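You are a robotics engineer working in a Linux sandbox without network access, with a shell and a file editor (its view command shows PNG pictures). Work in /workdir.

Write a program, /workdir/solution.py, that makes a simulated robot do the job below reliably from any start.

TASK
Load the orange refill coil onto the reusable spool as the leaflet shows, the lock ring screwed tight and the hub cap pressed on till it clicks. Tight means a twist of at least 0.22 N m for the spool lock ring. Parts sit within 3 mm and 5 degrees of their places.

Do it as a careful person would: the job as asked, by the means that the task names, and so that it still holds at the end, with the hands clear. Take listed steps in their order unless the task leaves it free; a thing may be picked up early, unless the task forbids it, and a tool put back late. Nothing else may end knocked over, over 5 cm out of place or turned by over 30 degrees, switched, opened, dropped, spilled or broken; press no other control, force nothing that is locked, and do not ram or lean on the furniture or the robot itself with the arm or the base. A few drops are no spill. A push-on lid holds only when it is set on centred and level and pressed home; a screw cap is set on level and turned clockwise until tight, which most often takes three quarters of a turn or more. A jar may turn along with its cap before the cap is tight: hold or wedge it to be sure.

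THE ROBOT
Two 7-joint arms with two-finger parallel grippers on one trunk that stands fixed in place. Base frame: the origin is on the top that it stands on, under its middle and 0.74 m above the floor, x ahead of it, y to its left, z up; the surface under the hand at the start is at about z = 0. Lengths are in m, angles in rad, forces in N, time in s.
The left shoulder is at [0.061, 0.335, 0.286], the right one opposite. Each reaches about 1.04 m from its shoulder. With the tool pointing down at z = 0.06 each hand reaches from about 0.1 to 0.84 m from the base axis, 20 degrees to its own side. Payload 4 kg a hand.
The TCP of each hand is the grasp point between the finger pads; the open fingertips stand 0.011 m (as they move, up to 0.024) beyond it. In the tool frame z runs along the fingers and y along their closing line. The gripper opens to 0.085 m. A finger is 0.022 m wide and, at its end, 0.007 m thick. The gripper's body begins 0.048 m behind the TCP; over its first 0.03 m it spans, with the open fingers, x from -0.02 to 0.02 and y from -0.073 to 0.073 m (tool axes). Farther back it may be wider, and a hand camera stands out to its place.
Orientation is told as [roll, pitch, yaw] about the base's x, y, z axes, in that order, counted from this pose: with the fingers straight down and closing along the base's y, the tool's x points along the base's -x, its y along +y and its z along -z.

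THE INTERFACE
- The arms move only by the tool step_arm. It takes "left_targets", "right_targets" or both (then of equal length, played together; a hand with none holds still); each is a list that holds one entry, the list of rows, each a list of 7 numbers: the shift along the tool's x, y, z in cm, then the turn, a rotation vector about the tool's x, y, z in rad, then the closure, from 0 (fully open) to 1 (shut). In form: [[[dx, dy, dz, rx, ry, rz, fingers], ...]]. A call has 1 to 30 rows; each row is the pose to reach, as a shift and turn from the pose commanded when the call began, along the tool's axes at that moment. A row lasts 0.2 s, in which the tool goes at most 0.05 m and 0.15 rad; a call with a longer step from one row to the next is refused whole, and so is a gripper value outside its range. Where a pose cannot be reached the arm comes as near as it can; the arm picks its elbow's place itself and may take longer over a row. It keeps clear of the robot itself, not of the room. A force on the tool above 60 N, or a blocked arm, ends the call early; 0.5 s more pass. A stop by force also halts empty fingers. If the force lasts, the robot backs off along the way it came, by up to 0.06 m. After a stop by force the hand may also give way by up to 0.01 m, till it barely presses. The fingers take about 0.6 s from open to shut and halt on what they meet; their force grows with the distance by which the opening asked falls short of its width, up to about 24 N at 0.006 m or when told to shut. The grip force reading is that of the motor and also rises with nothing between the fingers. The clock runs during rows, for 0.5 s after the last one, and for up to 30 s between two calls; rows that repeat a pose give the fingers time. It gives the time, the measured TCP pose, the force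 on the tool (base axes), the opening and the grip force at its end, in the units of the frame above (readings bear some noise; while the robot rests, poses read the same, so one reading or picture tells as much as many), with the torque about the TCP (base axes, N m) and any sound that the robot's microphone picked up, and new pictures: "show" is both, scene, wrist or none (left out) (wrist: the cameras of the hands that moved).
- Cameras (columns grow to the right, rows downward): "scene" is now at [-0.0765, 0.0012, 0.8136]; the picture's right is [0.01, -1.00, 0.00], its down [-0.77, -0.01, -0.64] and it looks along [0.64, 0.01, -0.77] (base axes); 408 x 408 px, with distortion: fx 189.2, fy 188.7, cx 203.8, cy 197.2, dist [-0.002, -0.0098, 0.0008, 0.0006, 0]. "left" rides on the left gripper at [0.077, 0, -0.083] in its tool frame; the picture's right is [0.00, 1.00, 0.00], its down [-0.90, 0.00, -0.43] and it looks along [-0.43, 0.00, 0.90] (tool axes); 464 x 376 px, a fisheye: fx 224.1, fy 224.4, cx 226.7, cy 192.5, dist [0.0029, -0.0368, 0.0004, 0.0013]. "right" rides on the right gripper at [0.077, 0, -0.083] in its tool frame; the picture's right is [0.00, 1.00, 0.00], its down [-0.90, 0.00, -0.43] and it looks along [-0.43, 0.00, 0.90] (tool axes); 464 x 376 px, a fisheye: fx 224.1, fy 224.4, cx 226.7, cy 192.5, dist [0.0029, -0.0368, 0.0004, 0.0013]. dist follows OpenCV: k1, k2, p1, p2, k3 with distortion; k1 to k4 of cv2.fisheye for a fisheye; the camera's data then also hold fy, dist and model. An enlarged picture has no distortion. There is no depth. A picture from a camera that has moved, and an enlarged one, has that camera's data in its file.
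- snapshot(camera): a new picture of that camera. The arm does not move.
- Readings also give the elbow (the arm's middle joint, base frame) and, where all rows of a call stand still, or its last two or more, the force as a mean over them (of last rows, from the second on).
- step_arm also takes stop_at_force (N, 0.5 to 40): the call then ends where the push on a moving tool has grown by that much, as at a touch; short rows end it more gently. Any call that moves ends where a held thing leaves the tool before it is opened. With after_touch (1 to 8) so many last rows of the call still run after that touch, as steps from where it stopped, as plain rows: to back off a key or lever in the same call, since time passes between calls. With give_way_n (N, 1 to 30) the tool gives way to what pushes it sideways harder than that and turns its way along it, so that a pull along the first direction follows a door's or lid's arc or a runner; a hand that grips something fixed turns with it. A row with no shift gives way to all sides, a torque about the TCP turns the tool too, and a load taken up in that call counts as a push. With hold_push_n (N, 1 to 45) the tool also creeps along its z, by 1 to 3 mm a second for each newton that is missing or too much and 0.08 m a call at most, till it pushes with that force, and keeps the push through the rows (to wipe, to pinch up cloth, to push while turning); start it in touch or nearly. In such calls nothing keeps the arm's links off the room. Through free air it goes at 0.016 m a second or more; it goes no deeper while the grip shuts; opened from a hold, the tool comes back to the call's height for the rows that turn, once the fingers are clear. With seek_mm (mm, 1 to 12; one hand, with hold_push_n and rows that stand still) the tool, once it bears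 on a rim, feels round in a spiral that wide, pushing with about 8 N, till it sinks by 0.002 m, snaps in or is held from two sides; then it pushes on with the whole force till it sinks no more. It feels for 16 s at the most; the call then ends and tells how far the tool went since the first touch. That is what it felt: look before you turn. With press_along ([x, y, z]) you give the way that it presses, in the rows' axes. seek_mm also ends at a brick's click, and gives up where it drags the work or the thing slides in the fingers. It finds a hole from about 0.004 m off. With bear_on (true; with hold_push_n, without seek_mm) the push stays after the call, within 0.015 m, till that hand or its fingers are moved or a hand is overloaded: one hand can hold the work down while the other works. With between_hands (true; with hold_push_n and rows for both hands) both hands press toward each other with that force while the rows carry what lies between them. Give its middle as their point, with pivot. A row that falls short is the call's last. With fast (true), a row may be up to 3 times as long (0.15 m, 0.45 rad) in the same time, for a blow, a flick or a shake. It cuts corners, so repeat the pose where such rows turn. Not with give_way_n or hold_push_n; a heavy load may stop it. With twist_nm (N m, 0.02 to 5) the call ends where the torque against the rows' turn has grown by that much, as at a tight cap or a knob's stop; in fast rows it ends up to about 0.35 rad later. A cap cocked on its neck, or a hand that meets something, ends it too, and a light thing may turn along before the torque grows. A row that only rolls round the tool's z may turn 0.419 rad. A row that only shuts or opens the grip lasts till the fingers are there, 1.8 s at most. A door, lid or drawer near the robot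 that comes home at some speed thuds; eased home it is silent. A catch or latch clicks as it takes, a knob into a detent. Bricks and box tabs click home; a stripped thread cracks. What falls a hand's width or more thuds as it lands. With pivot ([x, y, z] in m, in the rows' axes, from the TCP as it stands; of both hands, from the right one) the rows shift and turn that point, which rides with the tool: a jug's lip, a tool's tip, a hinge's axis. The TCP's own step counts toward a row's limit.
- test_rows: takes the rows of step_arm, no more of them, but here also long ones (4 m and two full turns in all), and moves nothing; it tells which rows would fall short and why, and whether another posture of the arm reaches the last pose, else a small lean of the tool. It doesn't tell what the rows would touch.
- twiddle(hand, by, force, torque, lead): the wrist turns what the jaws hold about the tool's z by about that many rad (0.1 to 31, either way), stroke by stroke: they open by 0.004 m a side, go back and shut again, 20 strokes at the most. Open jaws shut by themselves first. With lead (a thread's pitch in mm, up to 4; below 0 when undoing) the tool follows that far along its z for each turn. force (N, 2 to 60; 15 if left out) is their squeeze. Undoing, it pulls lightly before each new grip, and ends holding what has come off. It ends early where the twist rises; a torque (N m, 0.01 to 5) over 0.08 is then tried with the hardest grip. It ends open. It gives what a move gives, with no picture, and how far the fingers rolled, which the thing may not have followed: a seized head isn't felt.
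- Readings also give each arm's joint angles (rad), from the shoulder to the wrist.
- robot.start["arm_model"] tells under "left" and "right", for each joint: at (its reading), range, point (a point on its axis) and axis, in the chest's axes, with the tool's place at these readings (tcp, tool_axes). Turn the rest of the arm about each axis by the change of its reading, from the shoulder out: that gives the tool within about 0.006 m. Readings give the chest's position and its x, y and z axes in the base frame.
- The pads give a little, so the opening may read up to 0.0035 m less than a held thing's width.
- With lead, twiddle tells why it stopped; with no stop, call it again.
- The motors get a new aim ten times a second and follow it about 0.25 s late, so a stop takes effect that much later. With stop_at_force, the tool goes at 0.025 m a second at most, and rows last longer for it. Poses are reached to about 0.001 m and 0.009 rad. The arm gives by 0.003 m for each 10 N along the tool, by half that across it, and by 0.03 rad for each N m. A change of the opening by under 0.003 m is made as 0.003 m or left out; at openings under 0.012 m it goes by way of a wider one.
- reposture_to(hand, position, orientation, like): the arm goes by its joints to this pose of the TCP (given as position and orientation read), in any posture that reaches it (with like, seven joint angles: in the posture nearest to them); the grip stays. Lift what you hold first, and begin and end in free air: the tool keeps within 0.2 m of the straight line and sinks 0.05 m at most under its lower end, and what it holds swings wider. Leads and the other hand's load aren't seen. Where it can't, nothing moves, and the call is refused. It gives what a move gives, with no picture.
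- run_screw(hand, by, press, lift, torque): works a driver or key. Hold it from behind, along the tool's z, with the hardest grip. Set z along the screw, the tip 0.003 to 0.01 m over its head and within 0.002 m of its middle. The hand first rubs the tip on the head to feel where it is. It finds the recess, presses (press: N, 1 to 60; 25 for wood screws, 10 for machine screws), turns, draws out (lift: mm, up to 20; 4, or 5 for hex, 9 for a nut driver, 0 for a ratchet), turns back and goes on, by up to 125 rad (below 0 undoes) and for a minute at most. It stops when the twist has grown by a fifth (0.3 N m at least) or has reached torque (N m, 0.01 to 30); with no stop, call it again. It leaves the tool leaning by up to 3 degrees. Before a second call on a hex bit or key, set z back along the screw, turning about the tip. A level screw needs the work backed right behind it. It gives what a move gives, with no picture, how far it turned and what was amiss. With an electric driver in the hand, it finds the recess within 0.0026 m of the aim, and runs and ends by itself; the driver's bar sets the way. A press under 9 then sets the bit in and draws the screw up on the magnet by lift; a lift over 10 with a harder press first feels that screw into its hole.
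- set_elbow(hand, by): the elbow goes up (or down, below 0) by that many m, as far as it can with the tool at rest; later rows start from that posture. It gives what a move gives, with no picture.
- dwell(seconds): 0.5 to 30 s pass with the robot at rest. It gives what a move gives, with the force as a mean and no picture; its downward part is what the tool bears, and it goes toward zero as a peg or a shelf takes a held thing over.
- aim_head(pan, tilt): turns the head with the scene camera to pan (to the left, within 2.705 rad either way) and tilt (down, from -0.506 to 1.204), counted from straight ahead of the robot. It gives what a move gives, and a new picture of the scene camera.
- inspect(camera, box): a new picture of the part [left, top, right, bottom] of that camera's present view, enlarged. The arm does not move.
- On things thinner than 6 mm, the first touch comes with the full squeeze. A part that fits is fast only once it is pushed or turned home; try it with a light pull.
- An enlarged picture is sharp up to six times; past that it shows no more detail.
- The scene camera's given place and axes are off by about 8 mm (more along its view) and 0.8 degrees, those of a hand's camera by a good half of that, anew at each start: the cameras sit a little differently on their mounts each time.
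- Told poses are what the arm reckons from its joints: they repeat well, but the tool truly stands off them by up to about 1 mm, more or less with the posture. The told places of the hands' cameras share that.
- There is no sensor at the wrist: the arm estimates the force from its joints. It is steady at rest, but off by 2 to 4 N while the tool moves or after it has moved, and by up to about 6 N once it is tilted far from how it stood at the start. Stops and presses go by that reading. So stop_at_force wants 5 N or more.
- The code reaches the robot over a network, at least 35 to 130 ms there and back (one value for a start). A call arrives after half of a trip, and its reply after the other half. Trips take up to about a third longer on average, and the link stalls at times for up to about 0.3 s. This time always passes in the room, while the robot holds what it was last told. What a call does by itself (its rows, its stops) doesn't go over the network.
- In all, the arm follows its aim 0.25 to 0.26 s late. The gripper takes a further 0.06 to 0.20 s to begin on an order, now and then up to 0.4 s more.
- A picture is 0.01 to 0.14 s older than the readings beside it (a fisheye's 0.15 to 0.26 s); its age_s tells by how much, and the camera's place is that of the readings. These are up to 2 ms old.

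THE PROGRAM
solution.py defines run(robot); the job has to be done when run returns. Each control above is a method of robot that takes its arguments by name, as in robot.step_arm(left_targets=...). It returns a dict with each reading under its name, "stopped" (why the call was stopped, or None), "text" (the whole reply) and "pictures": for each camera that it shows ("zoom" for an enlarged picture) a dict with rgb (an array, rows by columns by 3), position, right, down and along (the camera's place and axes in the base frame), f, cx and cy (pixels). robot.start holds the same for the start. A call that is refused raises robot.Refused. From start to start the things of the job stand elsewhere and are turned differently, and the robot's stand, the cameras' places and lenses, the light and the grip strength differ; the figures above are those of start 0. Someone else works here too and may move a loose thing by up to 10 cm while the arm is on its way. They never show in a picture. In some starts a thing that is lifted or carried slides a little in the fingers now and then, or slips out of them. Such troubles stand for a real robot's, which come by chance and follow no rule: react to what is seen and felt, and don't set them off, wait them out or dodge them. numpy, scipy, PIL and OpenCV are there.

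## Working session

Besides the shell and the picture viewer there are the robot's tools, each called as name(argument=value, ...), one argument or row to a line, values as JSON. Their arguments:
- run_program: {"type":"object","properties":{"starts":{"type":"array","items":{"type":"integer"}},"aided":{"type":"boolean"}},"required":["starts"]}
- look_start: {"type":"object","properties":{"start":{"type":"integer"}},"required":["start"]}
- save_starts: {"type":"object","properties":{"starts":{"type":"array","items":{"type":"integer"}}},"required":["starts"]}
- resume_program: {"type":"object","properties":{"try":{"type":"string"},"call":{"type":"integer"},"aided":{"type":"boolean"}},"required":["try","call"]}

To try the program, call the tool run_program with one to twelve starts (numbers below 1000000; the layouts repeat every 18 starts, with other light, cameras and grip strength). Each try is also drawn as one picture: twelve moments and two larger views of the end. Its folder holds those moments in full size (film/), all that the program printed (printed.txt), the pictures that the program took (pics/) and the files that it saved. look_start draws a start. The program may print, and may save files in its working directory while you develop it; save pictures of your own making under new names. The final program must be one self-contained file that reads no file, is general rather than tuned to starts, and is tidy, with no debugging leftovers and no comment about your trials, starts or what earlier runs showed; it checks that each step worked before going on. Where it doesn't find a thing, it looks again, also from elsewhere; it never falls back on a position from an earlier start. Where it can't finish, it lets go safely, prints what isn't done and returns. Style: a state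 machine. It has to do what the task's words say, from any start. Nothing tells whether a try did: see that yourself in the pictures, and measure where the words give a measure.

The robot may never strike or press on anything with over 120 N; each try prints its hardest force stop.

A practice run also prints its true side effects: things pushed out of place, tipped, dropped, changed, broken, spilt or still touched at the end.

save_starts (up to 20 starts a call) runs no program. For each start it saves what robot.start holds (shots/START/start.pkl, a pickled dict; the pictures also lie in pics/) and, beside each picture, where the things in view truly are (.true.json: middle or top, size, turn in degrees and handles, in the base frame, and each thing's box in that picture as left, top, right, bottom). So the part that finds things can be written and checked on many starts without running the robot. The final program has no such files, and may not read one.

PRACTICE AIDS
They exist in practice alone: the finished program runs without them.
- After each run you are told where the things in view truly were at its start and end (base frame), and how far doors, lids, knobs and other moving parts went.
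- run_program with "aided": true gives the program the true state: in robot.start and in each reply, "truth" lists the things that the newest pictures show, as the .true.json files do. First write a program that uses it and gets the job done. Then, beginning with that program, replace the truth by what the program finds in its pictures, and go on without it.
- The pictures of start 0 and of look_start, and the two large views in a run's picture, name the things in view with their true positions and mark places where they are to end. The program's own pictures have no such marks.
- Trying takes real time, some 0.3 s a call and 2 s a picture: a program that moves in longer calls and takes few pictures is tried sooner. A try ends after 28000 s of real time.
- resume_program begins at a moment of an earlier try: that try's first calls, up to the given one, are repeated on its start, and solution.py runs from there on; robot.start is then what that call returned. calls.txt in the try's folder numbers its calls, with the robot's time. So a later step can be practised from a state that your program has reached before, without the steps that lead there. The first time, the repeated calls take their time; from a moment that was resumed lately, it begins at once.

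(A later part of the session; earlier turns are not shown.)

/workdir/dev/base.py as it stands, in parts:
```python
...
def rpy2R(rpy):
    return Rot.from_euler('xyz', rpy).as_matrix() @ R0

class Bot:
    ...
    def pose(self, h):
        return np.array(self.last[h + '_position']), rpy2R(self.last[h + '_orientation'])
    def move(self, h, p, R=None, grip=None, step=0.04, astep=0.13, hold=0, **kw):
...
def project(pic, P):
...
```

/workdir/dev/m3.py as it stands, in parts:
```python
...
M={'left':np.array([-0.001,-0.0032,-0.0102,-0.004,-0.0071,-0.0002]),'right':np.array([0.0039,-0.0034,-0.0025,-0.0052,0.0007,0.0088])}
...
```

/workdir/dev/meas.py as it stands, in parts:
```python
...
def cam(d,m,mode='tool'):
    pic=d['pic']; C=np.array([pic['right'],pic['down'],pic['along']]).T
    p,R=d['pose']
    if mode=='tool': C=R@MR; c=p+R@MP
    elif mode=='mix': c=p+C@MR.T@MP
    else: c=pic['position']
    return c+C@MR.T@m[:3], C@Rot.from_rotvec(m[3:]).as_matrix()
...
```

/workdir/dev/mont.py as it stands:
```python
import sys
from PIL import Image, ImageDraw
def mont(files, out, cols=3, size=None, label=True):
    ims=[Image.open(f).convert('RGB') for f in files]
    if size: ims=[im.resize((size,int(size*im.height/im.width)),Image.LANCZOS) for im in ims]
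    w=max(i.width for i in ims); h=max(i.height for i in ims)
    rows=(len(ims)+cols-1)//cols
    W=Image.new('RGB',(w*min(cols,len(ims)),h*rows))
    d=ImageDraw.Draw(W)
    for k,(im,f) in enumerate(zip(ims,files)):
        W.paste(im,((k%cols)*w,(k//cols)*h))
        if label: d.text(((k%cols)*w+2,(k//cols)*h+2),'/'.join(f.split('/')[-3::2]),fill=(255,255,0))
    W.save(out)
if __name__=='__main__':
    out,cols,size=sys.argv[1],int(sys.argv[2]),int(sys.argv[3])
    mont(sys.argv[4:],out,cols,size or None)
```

View /workdir/pics/m.png

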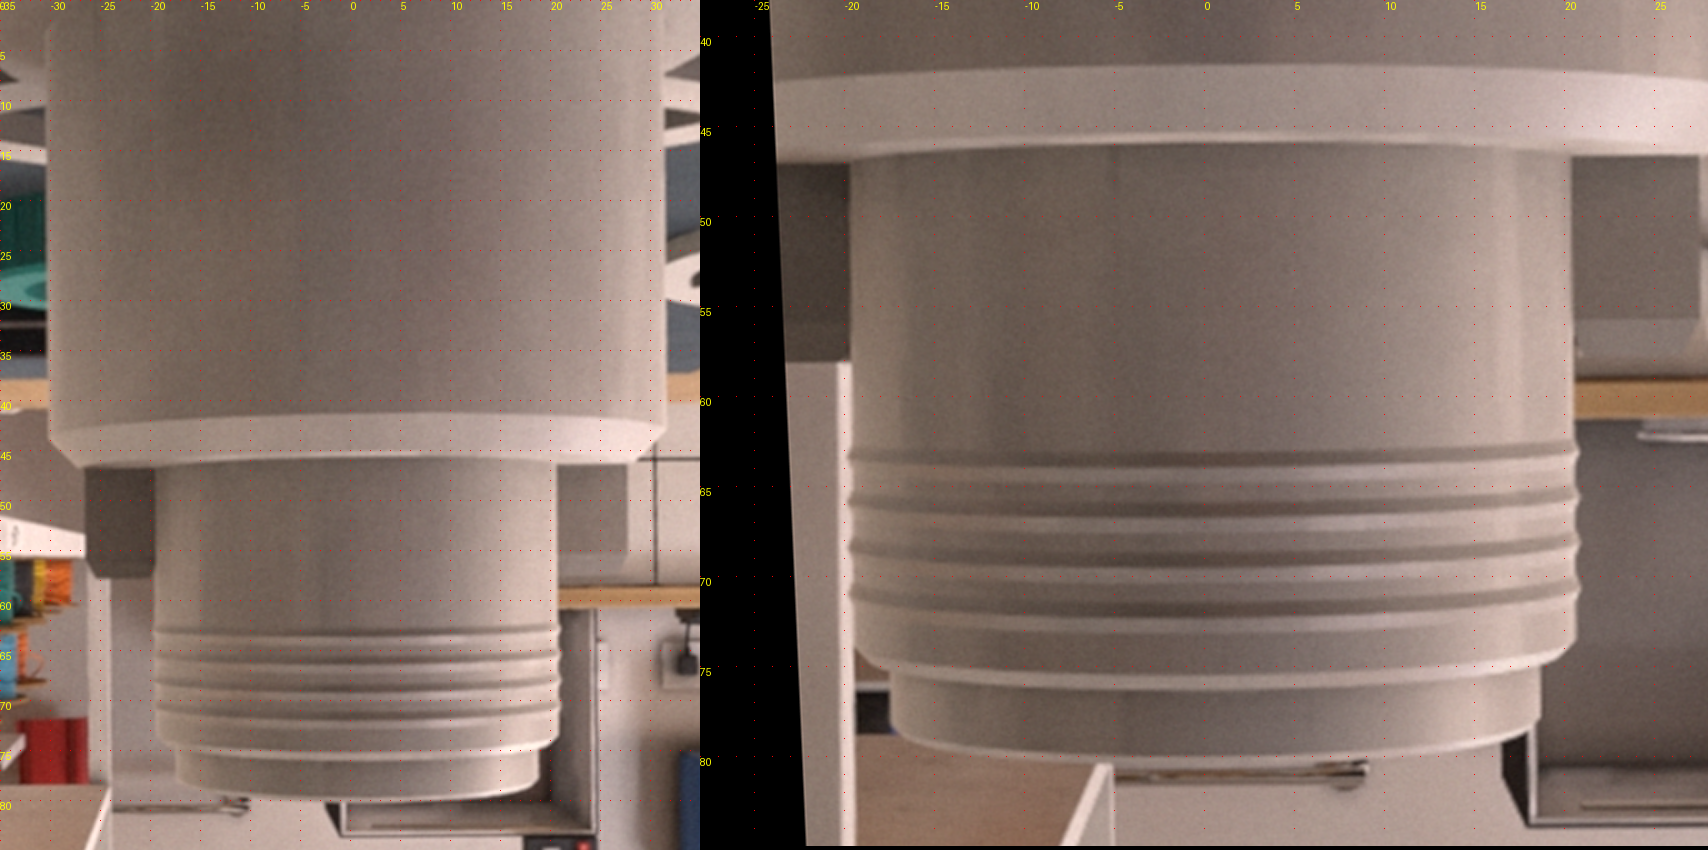

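View /workdir/pics/m2.png

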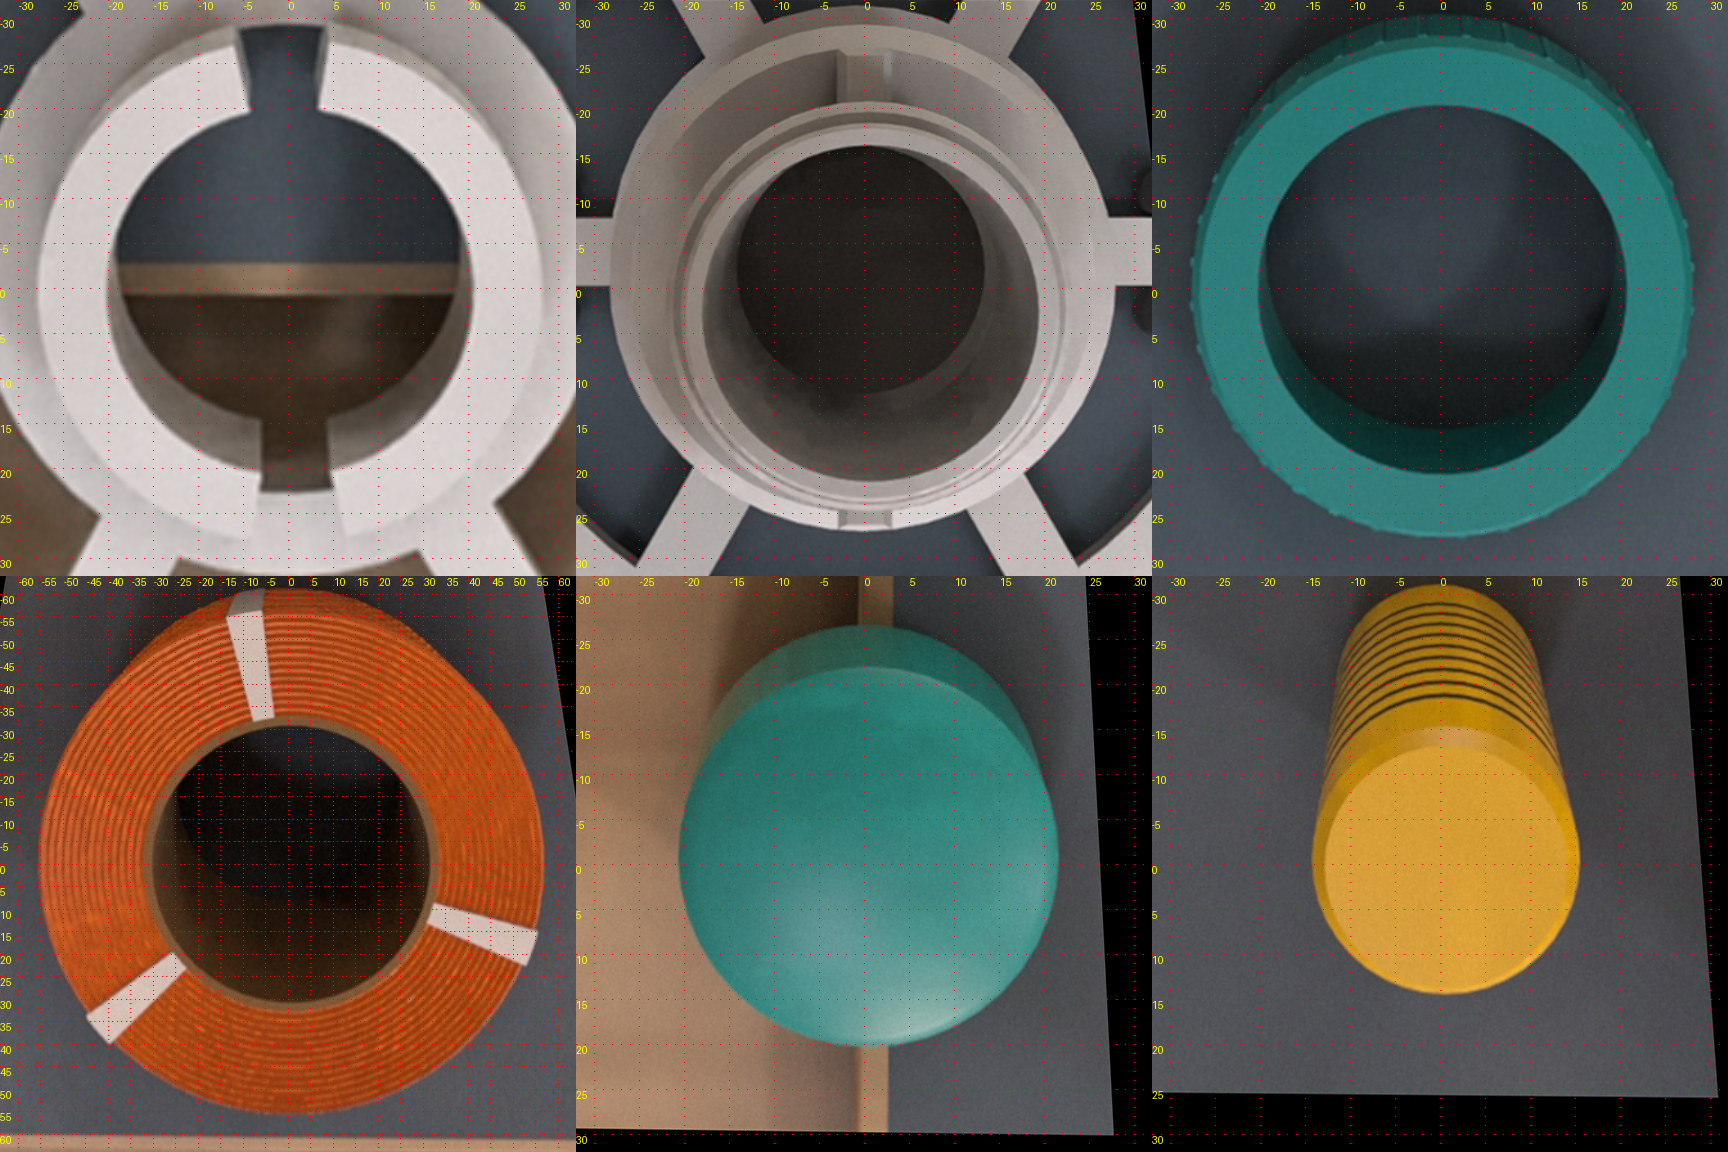

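```bash
cd /workdir; python3 - <<'EOF'
import pickle, numpy as np
D=pickle.load(open('runs/005_start6/data.pkl','rb'))
for i,d in enumerate(D): print(i,d['hand'][0],d['pose'][0],d['q'])
EOF
cat dev/base.py > solution.py; cat >> solution.py <<'EOF'

def rd(r, h, tag=''):
    extra = [l for l in r['text'].split('\n') if not any(l.startswith(k) for k in ('time_s', 'left_', 'right_', 'chest', 'head', 'left joints', 'right joints'))]
    print(tag, r['time_s'], r[h + '_position'], r[h + '_orientation'], 'F', r[h + '_force'], 'T', r[h + '_wrist_torque'], 'w', r[h + '_grip_width'], r[h + '_gripper_force'], r['stopped'], extra)
def truth(robot, names):
    r = robot.snapshot(camera='scene')
    for t in r['truth']:
        if any(n in t['name'] for n in names): print('   TRUE', t)
def run(robot):
    b = Bot(robot)
    T = {t['name']: np.array(t['centre']) for t in robot.start['truth']}
    b.move('left', [0.42, 0.42, 0.3])
    h = 'right'
    C = T['filament refill coil']; B = T['reusable spool body']
    p = np.array([C[0], C[1] - 0.0425, 0.12])
    rd(b.move(h, p, rpy2R([0, 0, 0])), h, str(p))
    for k in range(6):
        p = p + [0.0003, 0, 0]
        rd(b.move(h, p), h, str(p))
    for k in range(6):
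        p = p - [0.0003, 0, 0]
        rd(b.move(h, p), h, str(p))
    for k in range(4):
        rd(b.move(h, p, rpy2R([0.003 * (k + 1), 0, 0.003 * (k + 1)])), h, 'rot')
    b.move(h, p, rpy2R([0, 0, 0]))
    for g in (0.2, 0.5, 0.8, 0.45):
        rd(b.move(h, p, grip=g), h, f'g {g}')
    p[2] = 0.051 - 0.014 + 0.024
    rd(b.move(h, p, step=0.01), h, 'down')
    rd(b.move(h, p, grip=1.0, hold=3, show='wrist'), h, 'grip')
    truth(robot, ['coil'])
    p[2] += 0.10
    rd(b.move(h, p, step=0.015, hold=3, show='wrist'), h, 'up')
    truth(robot, ['coil'])
    p[:2] = B[0], B[1] - 0.0425
    rd(b.move(h, p, step=0.015, hold=3, show='wrist'), h, 'over')
    truth(robot, ['coil'])
    b.move('left', [B[0] + 0.0, B[1] + 0.16, 0.14], rpy2R([0, 0, 0]))
    b.move('left', [B[0] + 0.0, B[1] + 0.16, 0.14], rpy2R([0, 0, -0.5]))
    p[2] = 0.065
    rd(b.move(h, p, step=0.005, stop_at_force=6, show='wrist'), h, 'lower')
    truth(robot, ['coil', 'body'])
    rd(robot.dwell(seconds=0.5), h, 'dwell')
    p, R = b.cmd[h]
    w = b.last[h + '_grip_width']
    b.last = robot.step_arm(right_targets=[[[0, -0.1, 0, 0, 0, 0, 1 - (w + 0.002) / 0.085], [0, -0.2, 0, 0, 0, 0, 1 - (w + 0.006) / 0.085], [0, -0.2, 0, 0, 0, 0, 1 - (w + 0.006) / 0.085]]], show='wrist')
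    b.grip[h] = 1 - (w + 0.006) / 0.085
    rd(b.last, h, 'open')
    truth(robot, ['coil', 'body'])
    b.cmd[h] = b.pose(h)
    rd(b.move(h, b.cmd[h][0] + [0, 0, 0.08], step=0.01, show='wrist'), h, 'up')
    truth(robot, ['coil', 'body'])
EOF
```

```text
0 l [0.5099 0.0297 0.1498] [0.216, 0.798, -0.7, 1.375, 0.527, 1.157, 2.164]
1 l [0.5095 0.0302 0.1503] [0.408, 0.71, -0.312, 1.384, 0.227, 1.082, 0.812]
2 l [0.5101 0.0294 0.1503] [0.635, 0.682, 0.084, 1.395, -0.061, 1.066, -0.539]
3 l [0.5101 0.03   0.1496] [0.853, 0.71, 0.476, 1.41, -0.346, 1.101, -1.887]
4 l [0.57   0.0301 0.12  ] [0.227, 0.932, -0.663, 1.185, 0.56, 1.201, 2.253]
5 l [0.4592 0.0301 0.1206] [0.632, 0.545, -0.258, 1.93, 0.866, 0.569, 1.587]
6 l [0.6433 0.182  0.1301] [-0.009, 0.915, -0.567, 1.129, 0.469, 1.216, 2.602]
7 l [0.6443 0.1822 0.1302] [0.147, 0.859, -0.213, 1.129, 0.173, 1.171, 1.218]
8 l [0.6438 0.1817 0.1302] [0.321, 0.845, 0.155, 1.14, -0.122, 1.168, -0.169]
9 l [0.4871 0.1469 0.1294] [0.0, 0.66, -0.632, 1.688, 0.459, 0.949, 2.337]
10 l [0.4871 0.1472 0.1299] [0.271, 0.576, -0.197, 1.7, 0.14, 0.881, 1.042]
11 l [0.4872 0.147  0.1299] [0.539, 0.562, 0.206, 1.716, -0.143, 0.874, -0.267]
12 r [0.5096 0.03   0.1501] [0.316, 0.89, -0.764, 1.22, 0.602, 1.255, 2.072]
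13 r [0.5102 0.0291 0.1495] [0.204, 1.459, -1.927, 1.213, 1.587, 1.943, 3.06]
14 r [0.5099 0.0293 0.1497] [0.206, 1.457, -1.925, 1.215, 1.587, 1.943, 3.06]
15 r [0.5097 0.0296 0.1496] [0.164, 1.182, -1.422, 1.21, 1.152, 1.578, 0.227]
16 r [0.5663 0.0298 0.1214] [1.101, 1.325, 1.642, 1.082, -1.386, 1.749, -3.056]
17 r [0.4608 0.03   0.1199] [1.656, 1.442, 1.857, 1.805, -1.447, 1.417, -2.958]
18 r [ 0.4902 -0.0397  0.075 ] [0.763, 1.164, 1.066, 1.937, -1.77, 1.77, -0.487]
19 r [ 0.5104 -0.0395  0.0751] [0.716, 1.138, 1.005, 1.868, -1.747, 1.707, -0.522]
20 r [ 0.5487 -0.1618  0.1305] [1.014, 1.22, 1.632, 1.541, -1.216, 1.637, -2.595]
21 r [ 0.549  -0.162   0.1309] [1.004, 1.089, 1.45, 1.543, -1.084, 1.478, -1.087]
22 r [ 0.5496 -0.1618  0.1304] [0.946, 0.93, 1.19, 1.538, -0.887, 1.29, 0.361]
23 r [ 0.4763 -0.3587  0.1308] [0.764, 1.152, 1.705, 1.902, -1.134, 1.552, -1.983]
24 r [ 0.4765 -0.359   0.1307] [0.757, 0.942, 1.475, 1.899, -0.988, 1.304, -0.545]
25 r [ 0.4767 -0.3587  0.1312] [0.663, 0.717, 1.152, 1.894, -0.759, 1.054, 0.808]
26 r [ 0.5338 -0.268   0.1303] [0.876, 1.222, 1.691, 1.695, -1.21, 1.637, -2.29]
27 r [ 0.534  -0.268   0.1305] [0.867, 1.054, 1.482, 1.689, -1.063, 1.436, -0.808]
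28 r [ 0.534  -0.2678  0.1303] [0.808, 0.871, 1.211, 1.688, -0.866, 1.22, 0.613]
```

run_program(
  starts=[6],
  aided=true,
)

```text
start 6: the program ran to its end; ended at 44 s after 39 calls; force stops 0; side effects: none; picture: runs/006_start6/film.png
truly, at the start (base frame, m): filament refill coil middle [0.549, -0.162, 0.03], turned 161.0 degrees; spool top flange middle [0.644, 0.182, 0.016], turned -88.0 degrees; desiccant capsule middle [0.534, -0.268, 0.035], turned 63.0 degrees; spool lock ring middle [0.487, 0.147, 0.015], turned -6.0 degrees; spool hub cap middle [0.477, -0.359, 0.018], turned 171.0 degrees; spool refill leaflet middle [0.245, 0.03, 0.133], turned 90.0 degrees; reusable spool body middle [0.51, 0.03, 0.048], turned 90.0 degrees; spool refill board middle [0.51, 0.03, 0.009], turned 90.0 degrees
truly, at the end (base frame, m): filament refill coil middle [0.51, 0.032, 0.034], turned 157.0 degrees; spool top flange middle [0.644, 0.182, 0.016], turned -88.0 degrees; desiccant capsule middle [0.606, -0.32, 0.024], turned 75.0 degrees; spool lock ring middle [0.487, 0.147, 0.015], turned -6.0 degrees; spool hub cap middle [0.477, -0.359, 0.018], turned 171.0 degrees; reusable spool body middle [0.51, 0.031, 0.048], turned 90.0 degrees; spool refill board middle [0.51, 0.03, 0.009], turned 90.0 degrees; spool refill leaflet middle [0.245, 0.03, 0.133], turned 90.0 degrees
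top_z': [0.009, 0.051]}
up 27.1 [0.5488, -0.2047, 0.161] [-0.003, 0.002, -0.002] F [-0.1, 0.1, -4.2] T [-0.08, 0.0, 0.04] w 0.0269 36.9 None []
   TRUE {'name': 'filament refill coil', 'centre': [0.55, -0.162, 0.13], 'size': [0.113, 0.113, 0.042], 'yaw': 160.0, 'tilt': 0, 'foot_top_z': [0.109, 0.151]}
over 31.1 [0.5093, -0.0128, 0.161] [0.0, 0.0, -0.002] F [-0.1, 1.1, -4.4] T [-0.13, -0.08, 0.04] w 0.0269 36.5 None []
   TRUE {'name': 'filament refill coil', 'centre': [0.51, 0.03, 0.13], 'size': [0.113, 0.113, 0.042], 'yaw': 160.0, 'tilt': 0, 'foot_top_z': [0.109, 0.151]}
stopped stopped in row 14 (right hand): the force on the tool changed by as much as was asked; the commanded pose now lies on the row's line, as far along as the tool got
lower 39.5 [0.5097, -0.0129, 0.1031] [0.0, 0.0, -0.002] F [-1.6, 0.3, -5.3] T [-0.11, -0.28, -0.02] w 0.0269 37.1 stopped in row 14 (right hand): the force on the tool changed by as much as was asked; the commanded pose now lies on the row's line, as far along as the tool got ["stopped in row 14 (right hand): the force on the tool changed by as much as was asked; the commanded pose now lies on the row's line, as far along as the tool got"]
   TRUE {'name': 'filament refill coil', 'centre': [0.511, 0.03, 0.072], 'size': [0.113, 0.113, 0.042], 'yaw': 160.0, 'tilt': 0, 'foot_top_z': [0.051, 0.094]}
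   TRUE {'name': 'reusable spool body', 'centre': [0.51, 0.03, 0.048], 'size': [0.132, 0.132, 0.078], 'yaw': 90.0, 'tilt': 0, 'foot_top_z': [0.009, 0.087]}
dwell 40.6 [0.5097, -0.013, 0.1033] [0.0, 0.0, -0.002] F [-1.7, 0.4, -5.2] T [-0.12, -0.28, -0.03] w 0.0269 36.6 None []
open 41.7 [0.5101, -0.0143, 0.1041] [0.0, 0.0, -0.002] F [-0.8, 1.4, -2.2] T [0.0, -0.08, -0.05] w 0.0333 0.3 None []
   TRUE {'name': 'filament refill coil', 'centre': [0.51, 0.032, 0.034], 'size': [0.113, 0.113, 0.042], 'yaw': 157.0, 'tilt': 0, 'foot_top_z': [0.013, 0.055]}
   TRUE {'name': 'reusable spool body', 'centre': [0.51, 0.031, 0.048], 'size': [0.132, 0.132, 0.078], 'yaw': 90.0, 'tilt': 0, 'foot_top_z': [0.009, 0.087]}
up 43.9 [0.5097, -0.0147, 0.1839] [0.0, -0.002, -0.002] F [0.6, 0.9, -3.3] T [-0.13, -0.16, -0.04] w 0.0333 0.1 None []
   TRUE {'name': 'filament refill coil', 'centre': [0.51, 0.032, 0.034], 'size': [0.113, 0.113, 0.042], 'yaw': 157.0, 'tilt': 0, 'foot_top_z': [0.013, 0.055]}
   TRUE {'name': 'reusable spool body', 'centre': [0.51, 0.031, 0.048], 'size': [0.132, 0.132, 0.078], 'yaw': 90.0, 'tilt': 0, 'foot_top_z': [0.009, 0.087]}
```

```bash
cd /workdir; cat runs/006_start6/printed.txt | cut -c1-220 | head -30; ls runs/006_start6/pics/*.png | tr '\n' ' '; python3 dev/mont.py pics/m.png 3 0 $(ls runs/006_start6/pics/*_right.png)
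```

```text
[ 0.549  -0.2045  0.12  ] 4.1 [0.5487, -0.2048, 0.1196] [0.0, 0.003, 0.0] F [-1.2, 1.8, -2.1] T [-0.29, -0.27, 0.21] w 0.0851 0.0 None []
[ 0.5493 -0.2045  0.12  ] 4.8 [0.5485, -0.2048, 0.1196] [0.0, 0.0, 0.0] F [-0.4, 0.4, -1.8] T [-0.04, -0.27, 0.17] w 0.0851 0.0 None []
[ 0.5496 -0.2045  0.12  ] 5.6 [0.5494, -0.2048, 0.1199] [0.0, 0.002, 0.0] F [1.0, 0.5, -2.4] T [-0.06, -0.01, 0.18] w 0.0851 0.0 None []
[ 0.5499 -0.2045  0.12  ] 6.3 [0.5493, -0.2048, 0.1201] [0.0, 0.0, 0.0] F [0.9, 0.4, -2.3] T [-0.04, -0.03, 0.17] w 0.0851 0.1 None []
[ 0.5502 -0.2045  0.12  ] 7.0 [0.5501, -0.2049, 0.12] [0.0, 0.0, 0.0] F [0.3, 0.2, -2.6] T [-0.06, -0.15, 0.09] w 0.0851 0.1 None []
[ 0.5505 -0.2045  0.12  ] 7.8 [0.55, -0.2049, 0.1202] [0.0, 0.0, 0.0] F [0.7, 0.1, -2.4] T [-0.05, -0.08, 0.09] w 0.0851 0.0 None []
[ 0.5508 -0.2045  0.12  ] 8.5 [0.55, -0.2049, 0.1202] [0.0, 0.0, 0.0] F [0.6, 0.2, -2.4] T [-0.05, -0.09, 0.08] w 0.0851 0.0 None []
[ 0.5505 -0.2045  0.12  ] 9.3 [0.5506, -0.2049, 0.1202] [0.0, 0.0, 0.0] F [-0.6, -0.1, -2.6] T [-0.02, -0.16, 0.06] w 0.0851 0.0 None []
[ 0.5502 -0.2045  0.12  ] 10.0 [0.5497, -0.2048, 0.1204] [0.0, 0.0, 0.0] F [-0.5, 0.3, -1.0] T [-0.01, -0.16, 0.03] w 0.0851 0.0 None []
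[ 0.5499 -0.2045  0.12  ] 10.8 [0.55, -0.2049, 0.1202] [0.0, 0.0, 0.0] F [0.2, 1.4, -1.3] T [-0.15, -0.09, 0.04] w 0.0851 0.0 None []
[ 0.5496 -0.2045  0.12  ] 11.5 [0.5491, -0.2049, 0.1201] [0.0, 0.0, 0.0] F [0.1, -0.6, -1.2] T [0.12, -0.05, 0.05] w 0.0851 0.1 None []
[ 0.5493 -0.2045  0.12  ] 12.2 [0.5493, -0.2049, 0.1202] [0.0, 0.0, 0.0] F [0.3, -0.6, -1.4] T [0.13, -0.01, 0.04] w 0.0851 0.0 None []
[ 0.549  -0.2045  0.12  ] 13.0 [0.5492, -0.2049, 0.1201] [0.0, 0.0, 0.0] F [0.2, -0.7, -1.2] T [0.15, -0.04, 0.04] w 0.0851 0.1 None []
rot 13.7 [0.5492, -0.2049, 0.1201] [0.0, 0.0, 0.0] F [0.2, -0.6, -1.3] T [0.14, -0.02, 0.05] w 0.0851 0.1 None []
rot 14.5 [0.5487, -0.2042, 0.1202] [0.007, 0.0, 0.008] F [-1.2, 1.2, -1.2] T [-0.13, -0.24, -0.02] w 0.0851 0.1 None []
rot 15.2 [0.549, -0.2044, 0.1203] [0.005, 0.0, 0.007] F [-1.3, 0.8, -1.1] T [-0.1, -0.28, -0.06] w 0.0851 0.1 None []
rot 15.9 [0.5489, -0.2044, 0.1203] [0.014, -0.002, 0.007] F [-1.3, 1.6, -0.9] T [-0.18, -0.29, -0.05] w 0.0851 0.0 None []
g 0.2 17.8 [0.549, -0.2048, 0.1201] [0.0, 0.0, -0.002] F [0.6, 2.0, -2.5] T [-0.35, -0.05, 0.0] w 0.068 0.0 None []
g 0.5 19.0 [0.549, -0.2048, 0.12] [0.0, 0.0, -0.002] F [0.4, 1.8, -2.3] T [-0.34, -0.08, 0.0] w 0.0419 0.0 None []
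g 0.8 19.9 [0.549, -0.2048, 0.12] [0.0, 0.0, -0.002] F [0.4, 2.0, -2.4] T [-0.35, -0.09, 0.0] w 0.0173 0.0 None []
g 0.45 21.0 [0.549, -0.2048, 0.12] [0.0, 0.0, -0.002] F [0.4, 1.9, -2.4] T [-0.35, -0.09, 0.0] w 0.0472 0.1 None []
down 22.8 [0.5492, -0.2048, 0.0606] [0.0, 0.002, -0.002] F [-0.2, 0.5, -1.2] T [-0.08, -0.05, 0.05] w 0.0472 0.0 None []
grip 24.5 [0.5489, -0.2047, 0.0609] [0.0, 0.002, -0.002] F [-1.6, 1.1, -1.4] T [-0.08, -0.1, 0.19] w 0.0269 36.6 None []
   TRUE {'name': 'filament refill coil', 'centre': [0.55, -0.162, 0.03], 'size': [0.113, 0.113, 0.042], 'yaw': 160.0, 'tilt': 0, 'foot_top_z': [0.009, 0.051]}
up 27.1 [0.5488, -0.2047, 0.161] [-0.003, 0.002, -0.002] F [-0.1, 0.1, -4.2] T [-0.08, 0.0, 0.04] w 0.0269 36.9 None []
   TRUE {'name': 'filament refill coil', 'centre': [0.55, -0.162, 0.13], 'size': [0.113, 0.113, 0.042], 'yaw': 160.0, 'tilt': 0, 'foot_top_z': [0.109, 0.151]}
over 31.1 [0.5093, -0.0128, 0.161] [0.0, 0.0, -0.002] F [-0.1, 1.1, -4.4] T [-0.13, -0.08, 0.04] w 0.0269 36.5 None []
   TRUE {'name': 'filament refill coil', 'centre': [0.51, 0.03, 0.13], 'size': [0.113, 0.113, 0.042], 'yaw': 160.0, 'tilt': 0, 'foot_top_z': [0.109, 0.151]}
stopped stopped in row 14 (right hand): the force on the tool changed by as much as was asked; the commanded pose now lies on the row's line, as far along as the tool got
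lower 39.5 [0.5097, -0.0129, 0.1031] [0.0, 0.0, -0.002] F [-1.6, 0.3, -5.3] T [-0.11, -0.28, -0.02] w 0.0269 37.1 stopped in row 14 (right hand): the force on the tool changed by as much as was asked; the commanded pose 
runs/006_start6/pics/000_left.png runs/006_start6/pics/000_right.png runs/006_start6/pics/000_scene.png runs/006_start6/pics/029_right.png runs/006_start6/pics/030_scene.png runs/006_start6/pics/031_right.png runs/006_start6/pics/032_scene.png runs/006_start6/pics/033_right.png runs/006_start6/pics/034_scene.png runs/006_start6/pics/037_right.png runs/006_start6/pics/039_scene.png runs/006_start6/pics/041_right.png runs/006_start6/pics/042_scene.png runs/006_start6/pics/043_right.png runs/006_start6/pics/044_scene.png 
```

View /workdir/pics/m.png

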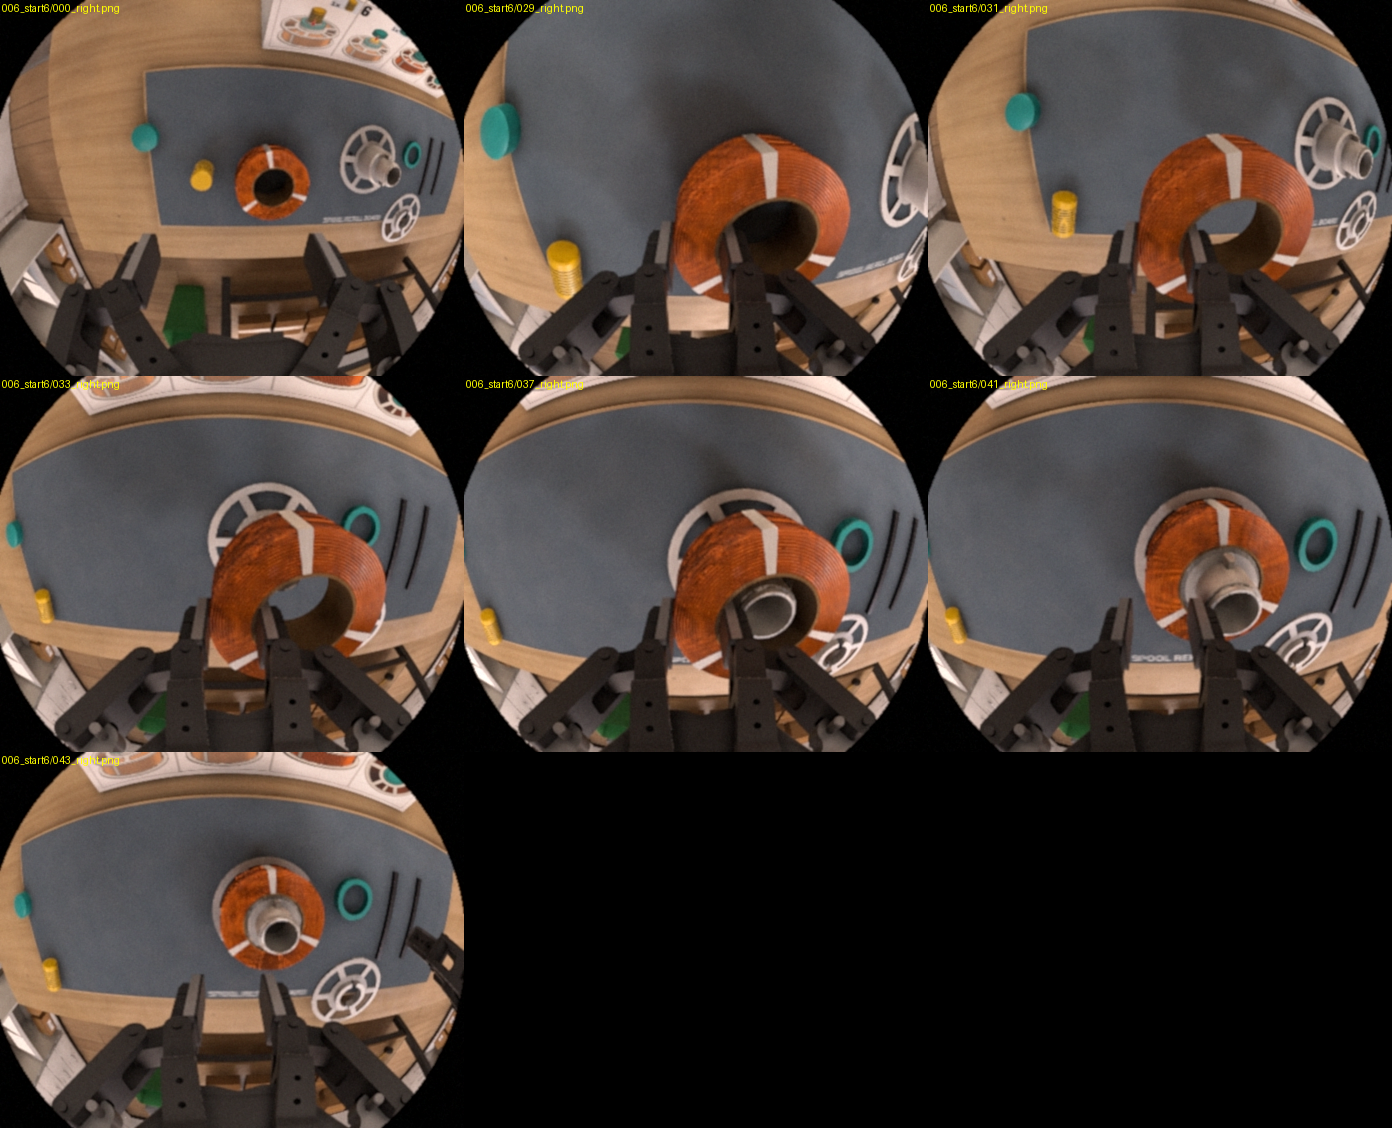

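```bash
cd /workdir; ls runs/006_start6/film; python3 - <<'EOF'
from PIL import Image, ImageDraw
import glob
fs=sorted(glob.glob('runs/006_start6/film/*.png'))
print(Image.open(fs[0]).size)
W=Image.new('RGB',(4*400,3*260))
for i,f in enumerate(fs):
    im=Image.open(f); s=im.width/408
    im=im.crop((int(140*s),int(130*s),int(300*s),int(234*s))).resize((400,260),Image.LANCZOS); ImageDraw.Draw(im).text((2,2),f.split('/')[-1],fill=(255,255,0))
    W.paste(im,((i%4)*400,(i//4)*260))
W.save('pics/m.png')
EOF
```

```text
00_0s.png
01_6s.png
02_11s.png
03_16s.png
04_21s.png
05_25s.png
06_31s.png
07_39s.png
08_40s.png
09_42s.png
10_44s.png
11_44s.png
(640, 400)
```

View /workdir/pics/m.png

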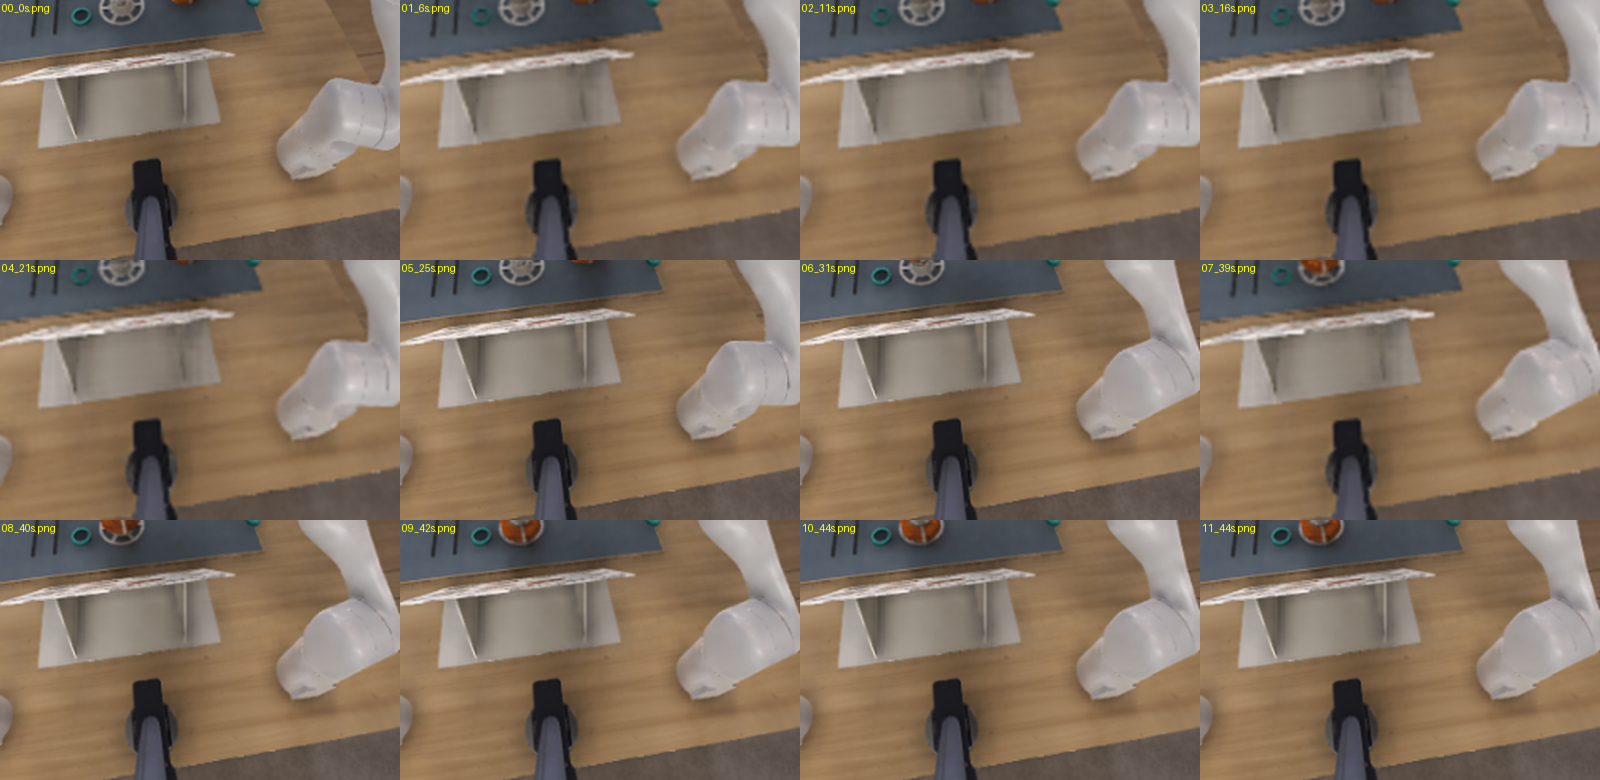

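```bash
cd /workdir; python3 - <<'EOF'
from PIL import Image, ImageDraw
import glob
fs=sorted(glob.glob('runs/006_start6/film/*.png'))[:6]
W=Image.new('RGB',(3*400,2*320))
for i,f in enumerate(fs):
    im=Image.open(f)
    im=im.crop((310,150,410,230)).resize((400,320),Image.LANCZOS); ImageDraw.Draw(im).text((2,2),f.split('/')[-1],fill=(255,255,0))
    W.paste(im,((i%3)*400,(i//3)*320))
W.save('pics/m.png')
EOF
```

```text
(no output)
```

View /workdir/pics/m.png

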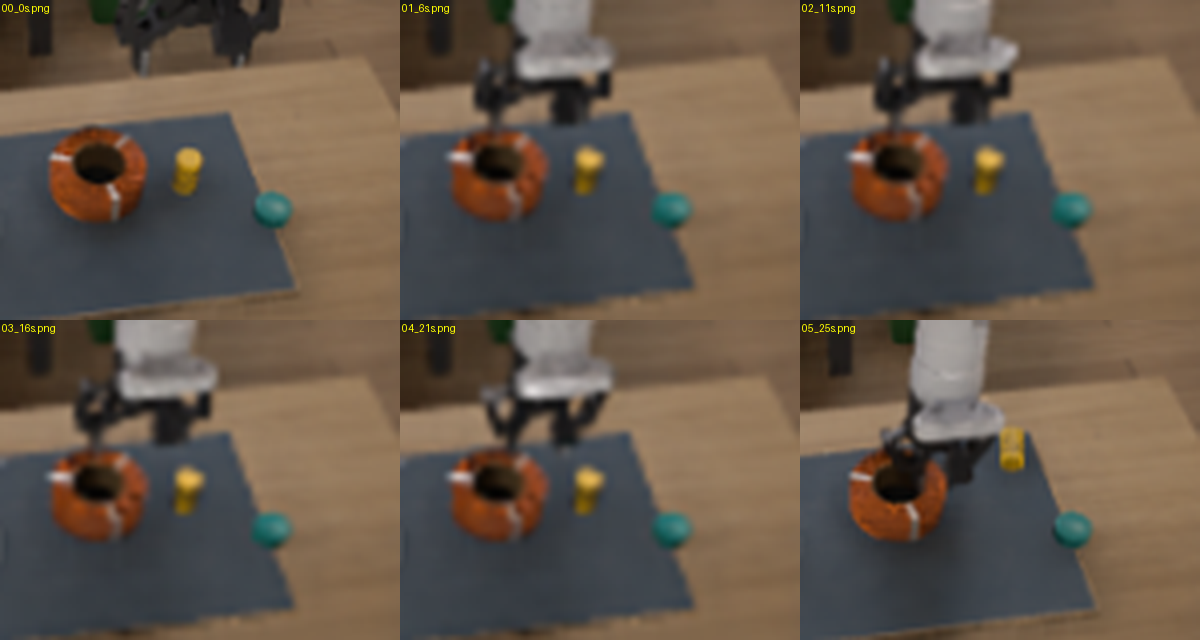

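```bash
cd /workdir/dev; cat > m4.py <<'EOF'
from meas import *
import json,sys
sys.path.insert(0,'.')
from base import project
from m3 import M,D
d=D[9]; w=dict(d['wide']); c,C=cam(d,M['left']); w.update(position=c,right=C[:,0],down=C[:,1],along=C[:,2])
ims=[]
for d in (D[6],D[9]):
    w=dict(d['wide']); c,C=cam(d,M['left']); w.update(position=c,right=C[:,0],down=C[:,1],along=C[:,2])
    ppm=4; xs=np.arange(-100,100,1/ppm); ys=np.arange(150,300,1/ppm)
    gy,gx=np.meshgrid(ys,xs)
    uv=project(w,np.stack([0.51+gx/1e3,0.03+gy/1e3,0*gx+0.017],-1)).astype(np.float32)
    im=Image.fromarray(cv2.remap(w['rgb'],uv[...,0],uv[...,1],cv2.INTER_CUBIC)); dr=ImageDraw.Draw(im)
    for y in range(150,300,10):
        dr.text(((y-150)*ppm,0),str(y),fill=(255,255,0))
        for x in range(-100,100,10): dr.ellipse([(y-150)*ppm-1,(x+100)*ppm-1,(y-150)*ppm+1,(x+100)*ppm+1],fill=(255,0,0)); dr.text((0,(x+100)*ppm),str(x),fill=(255,255,0))
    ims.append(im)
W=Image.new('RGB',(1200,800)); W.paste(ims[0],(0,0)); W.paste(ims[1],(600,0)); W.save('../pics/m.png')
import colorsys
S={}
for s in range(18):
    st=pickle.load(open(f'../shots/{s}/start.pkl','rb'))
    T={t['name']:t for t in json.load(open(f'../shots/{s}/pics/000_scene.true.json'))['things']}
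    B=np.array(T['reusable spool body']['centre'])
    for cn,p in st['pictures'].items():
        def px(P):
            u=project(p,np.array(P)); u=np.round(u).astype(int); h,w=p['rgb'].shape[:2]
            if 30<u[0]<w-30 and 5<u[1]<(h if cn=='scene' else 225): return p['rgb'][u[1],u[0]].astype(float)
        for k,P in (('board',[B[0]-0.09,B[1]-0.15,0.009]),('board',[B[0]-0.1,B[1]+0.1,0.009]),('wood',[B[0]-0.05,B[1]-0.47,0]),('wood',[B[0]-0.05,B[1]+0.45,0]),('cap',np.array(T['spool hub cap']['centre'])+[0,0,0.006]),('capsule',T['desiccant capsule']['centre']),('coil',np.array(T['filament refill coil']['centre'])+[0,0.045,0.02])):
            v=px(P)
            if v is not None: S.setdefault((k,cn=='scene'),[]).append(v)
for k,v in sorted(S.items()):
    v=np.array(v); h=np.array([colorsys.rgb_to_hsv(*(x/255)) for x in v])*[360,1,255]
    print(k,len(v),'H',np.percentile(h[:,0],[0,10,50,90,100]).round(),'S',np.percentile(h[:,1],[0,10,50,90,100]).round(2),'V',np.percentile(h[:,2],[0,10,50,90,100]).round())
EOF
python3 m4.py
```

```text
('board', False) 71 H [180. 195. 202. 212. 220.] S [0.06 0.09 0.16 0.22 0.3 ] V [ 65.  82. 101. 123. 148.]
('board', True) 36 H [172. 192. 204. 213. 218.] S [0.07 0.09 0.15 0.22 0.3 ] V [ 72.  84. 100. 128. 144.]
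('cap', False) 28 H [171. 173. 175. 180. 183.] S [0.36 0.5  0.64 0.69 0.71] V [120. 123. 145. 171. 199.]
('cap', True) 18 H [ 42.  89. 176. 183. 189.] S [0.1  0.15 0.38 0.62 0.64] V [ 74.  87. 134. 168. 218.]
('capsule', False) 26 H [39. 40. 44. 48. 53.] S [0.56 0.71 0.87 0.96 0.99] V [ 85. 104. 170. 249. 255.]
('capsule', True) 18 H [ 34.  39.  41.  45. 198.] S [0.11 0.29 0.57 0.82 0.85] V [ 90. 101. 149. 228. 251.]
('coil', False) 22 H [14. 18. 22. 24. 24.] S [0.49 0.54 0.77 0.89 0.95] V [ 48. 149. 178. 209. 253.]
('coil', True) 18 H [15. 19. 22. 29. 32.] S [0.25 0.28 0.73 0.88 0.96] V [ 28.  54. 150. 223. 234.]
('wood', False) 38 H [29. 31. 34. 38. 41.] S [0.27 0.34 0.39 0.44 0.49] V [142. 154. 176. 209. 226.]
('wood', True) 36 H [29. 30. 33. 38. 39.] S [0.18 0.29 0.36 0.4  0.45] V [135. 157. 186. 218. 232.]
```

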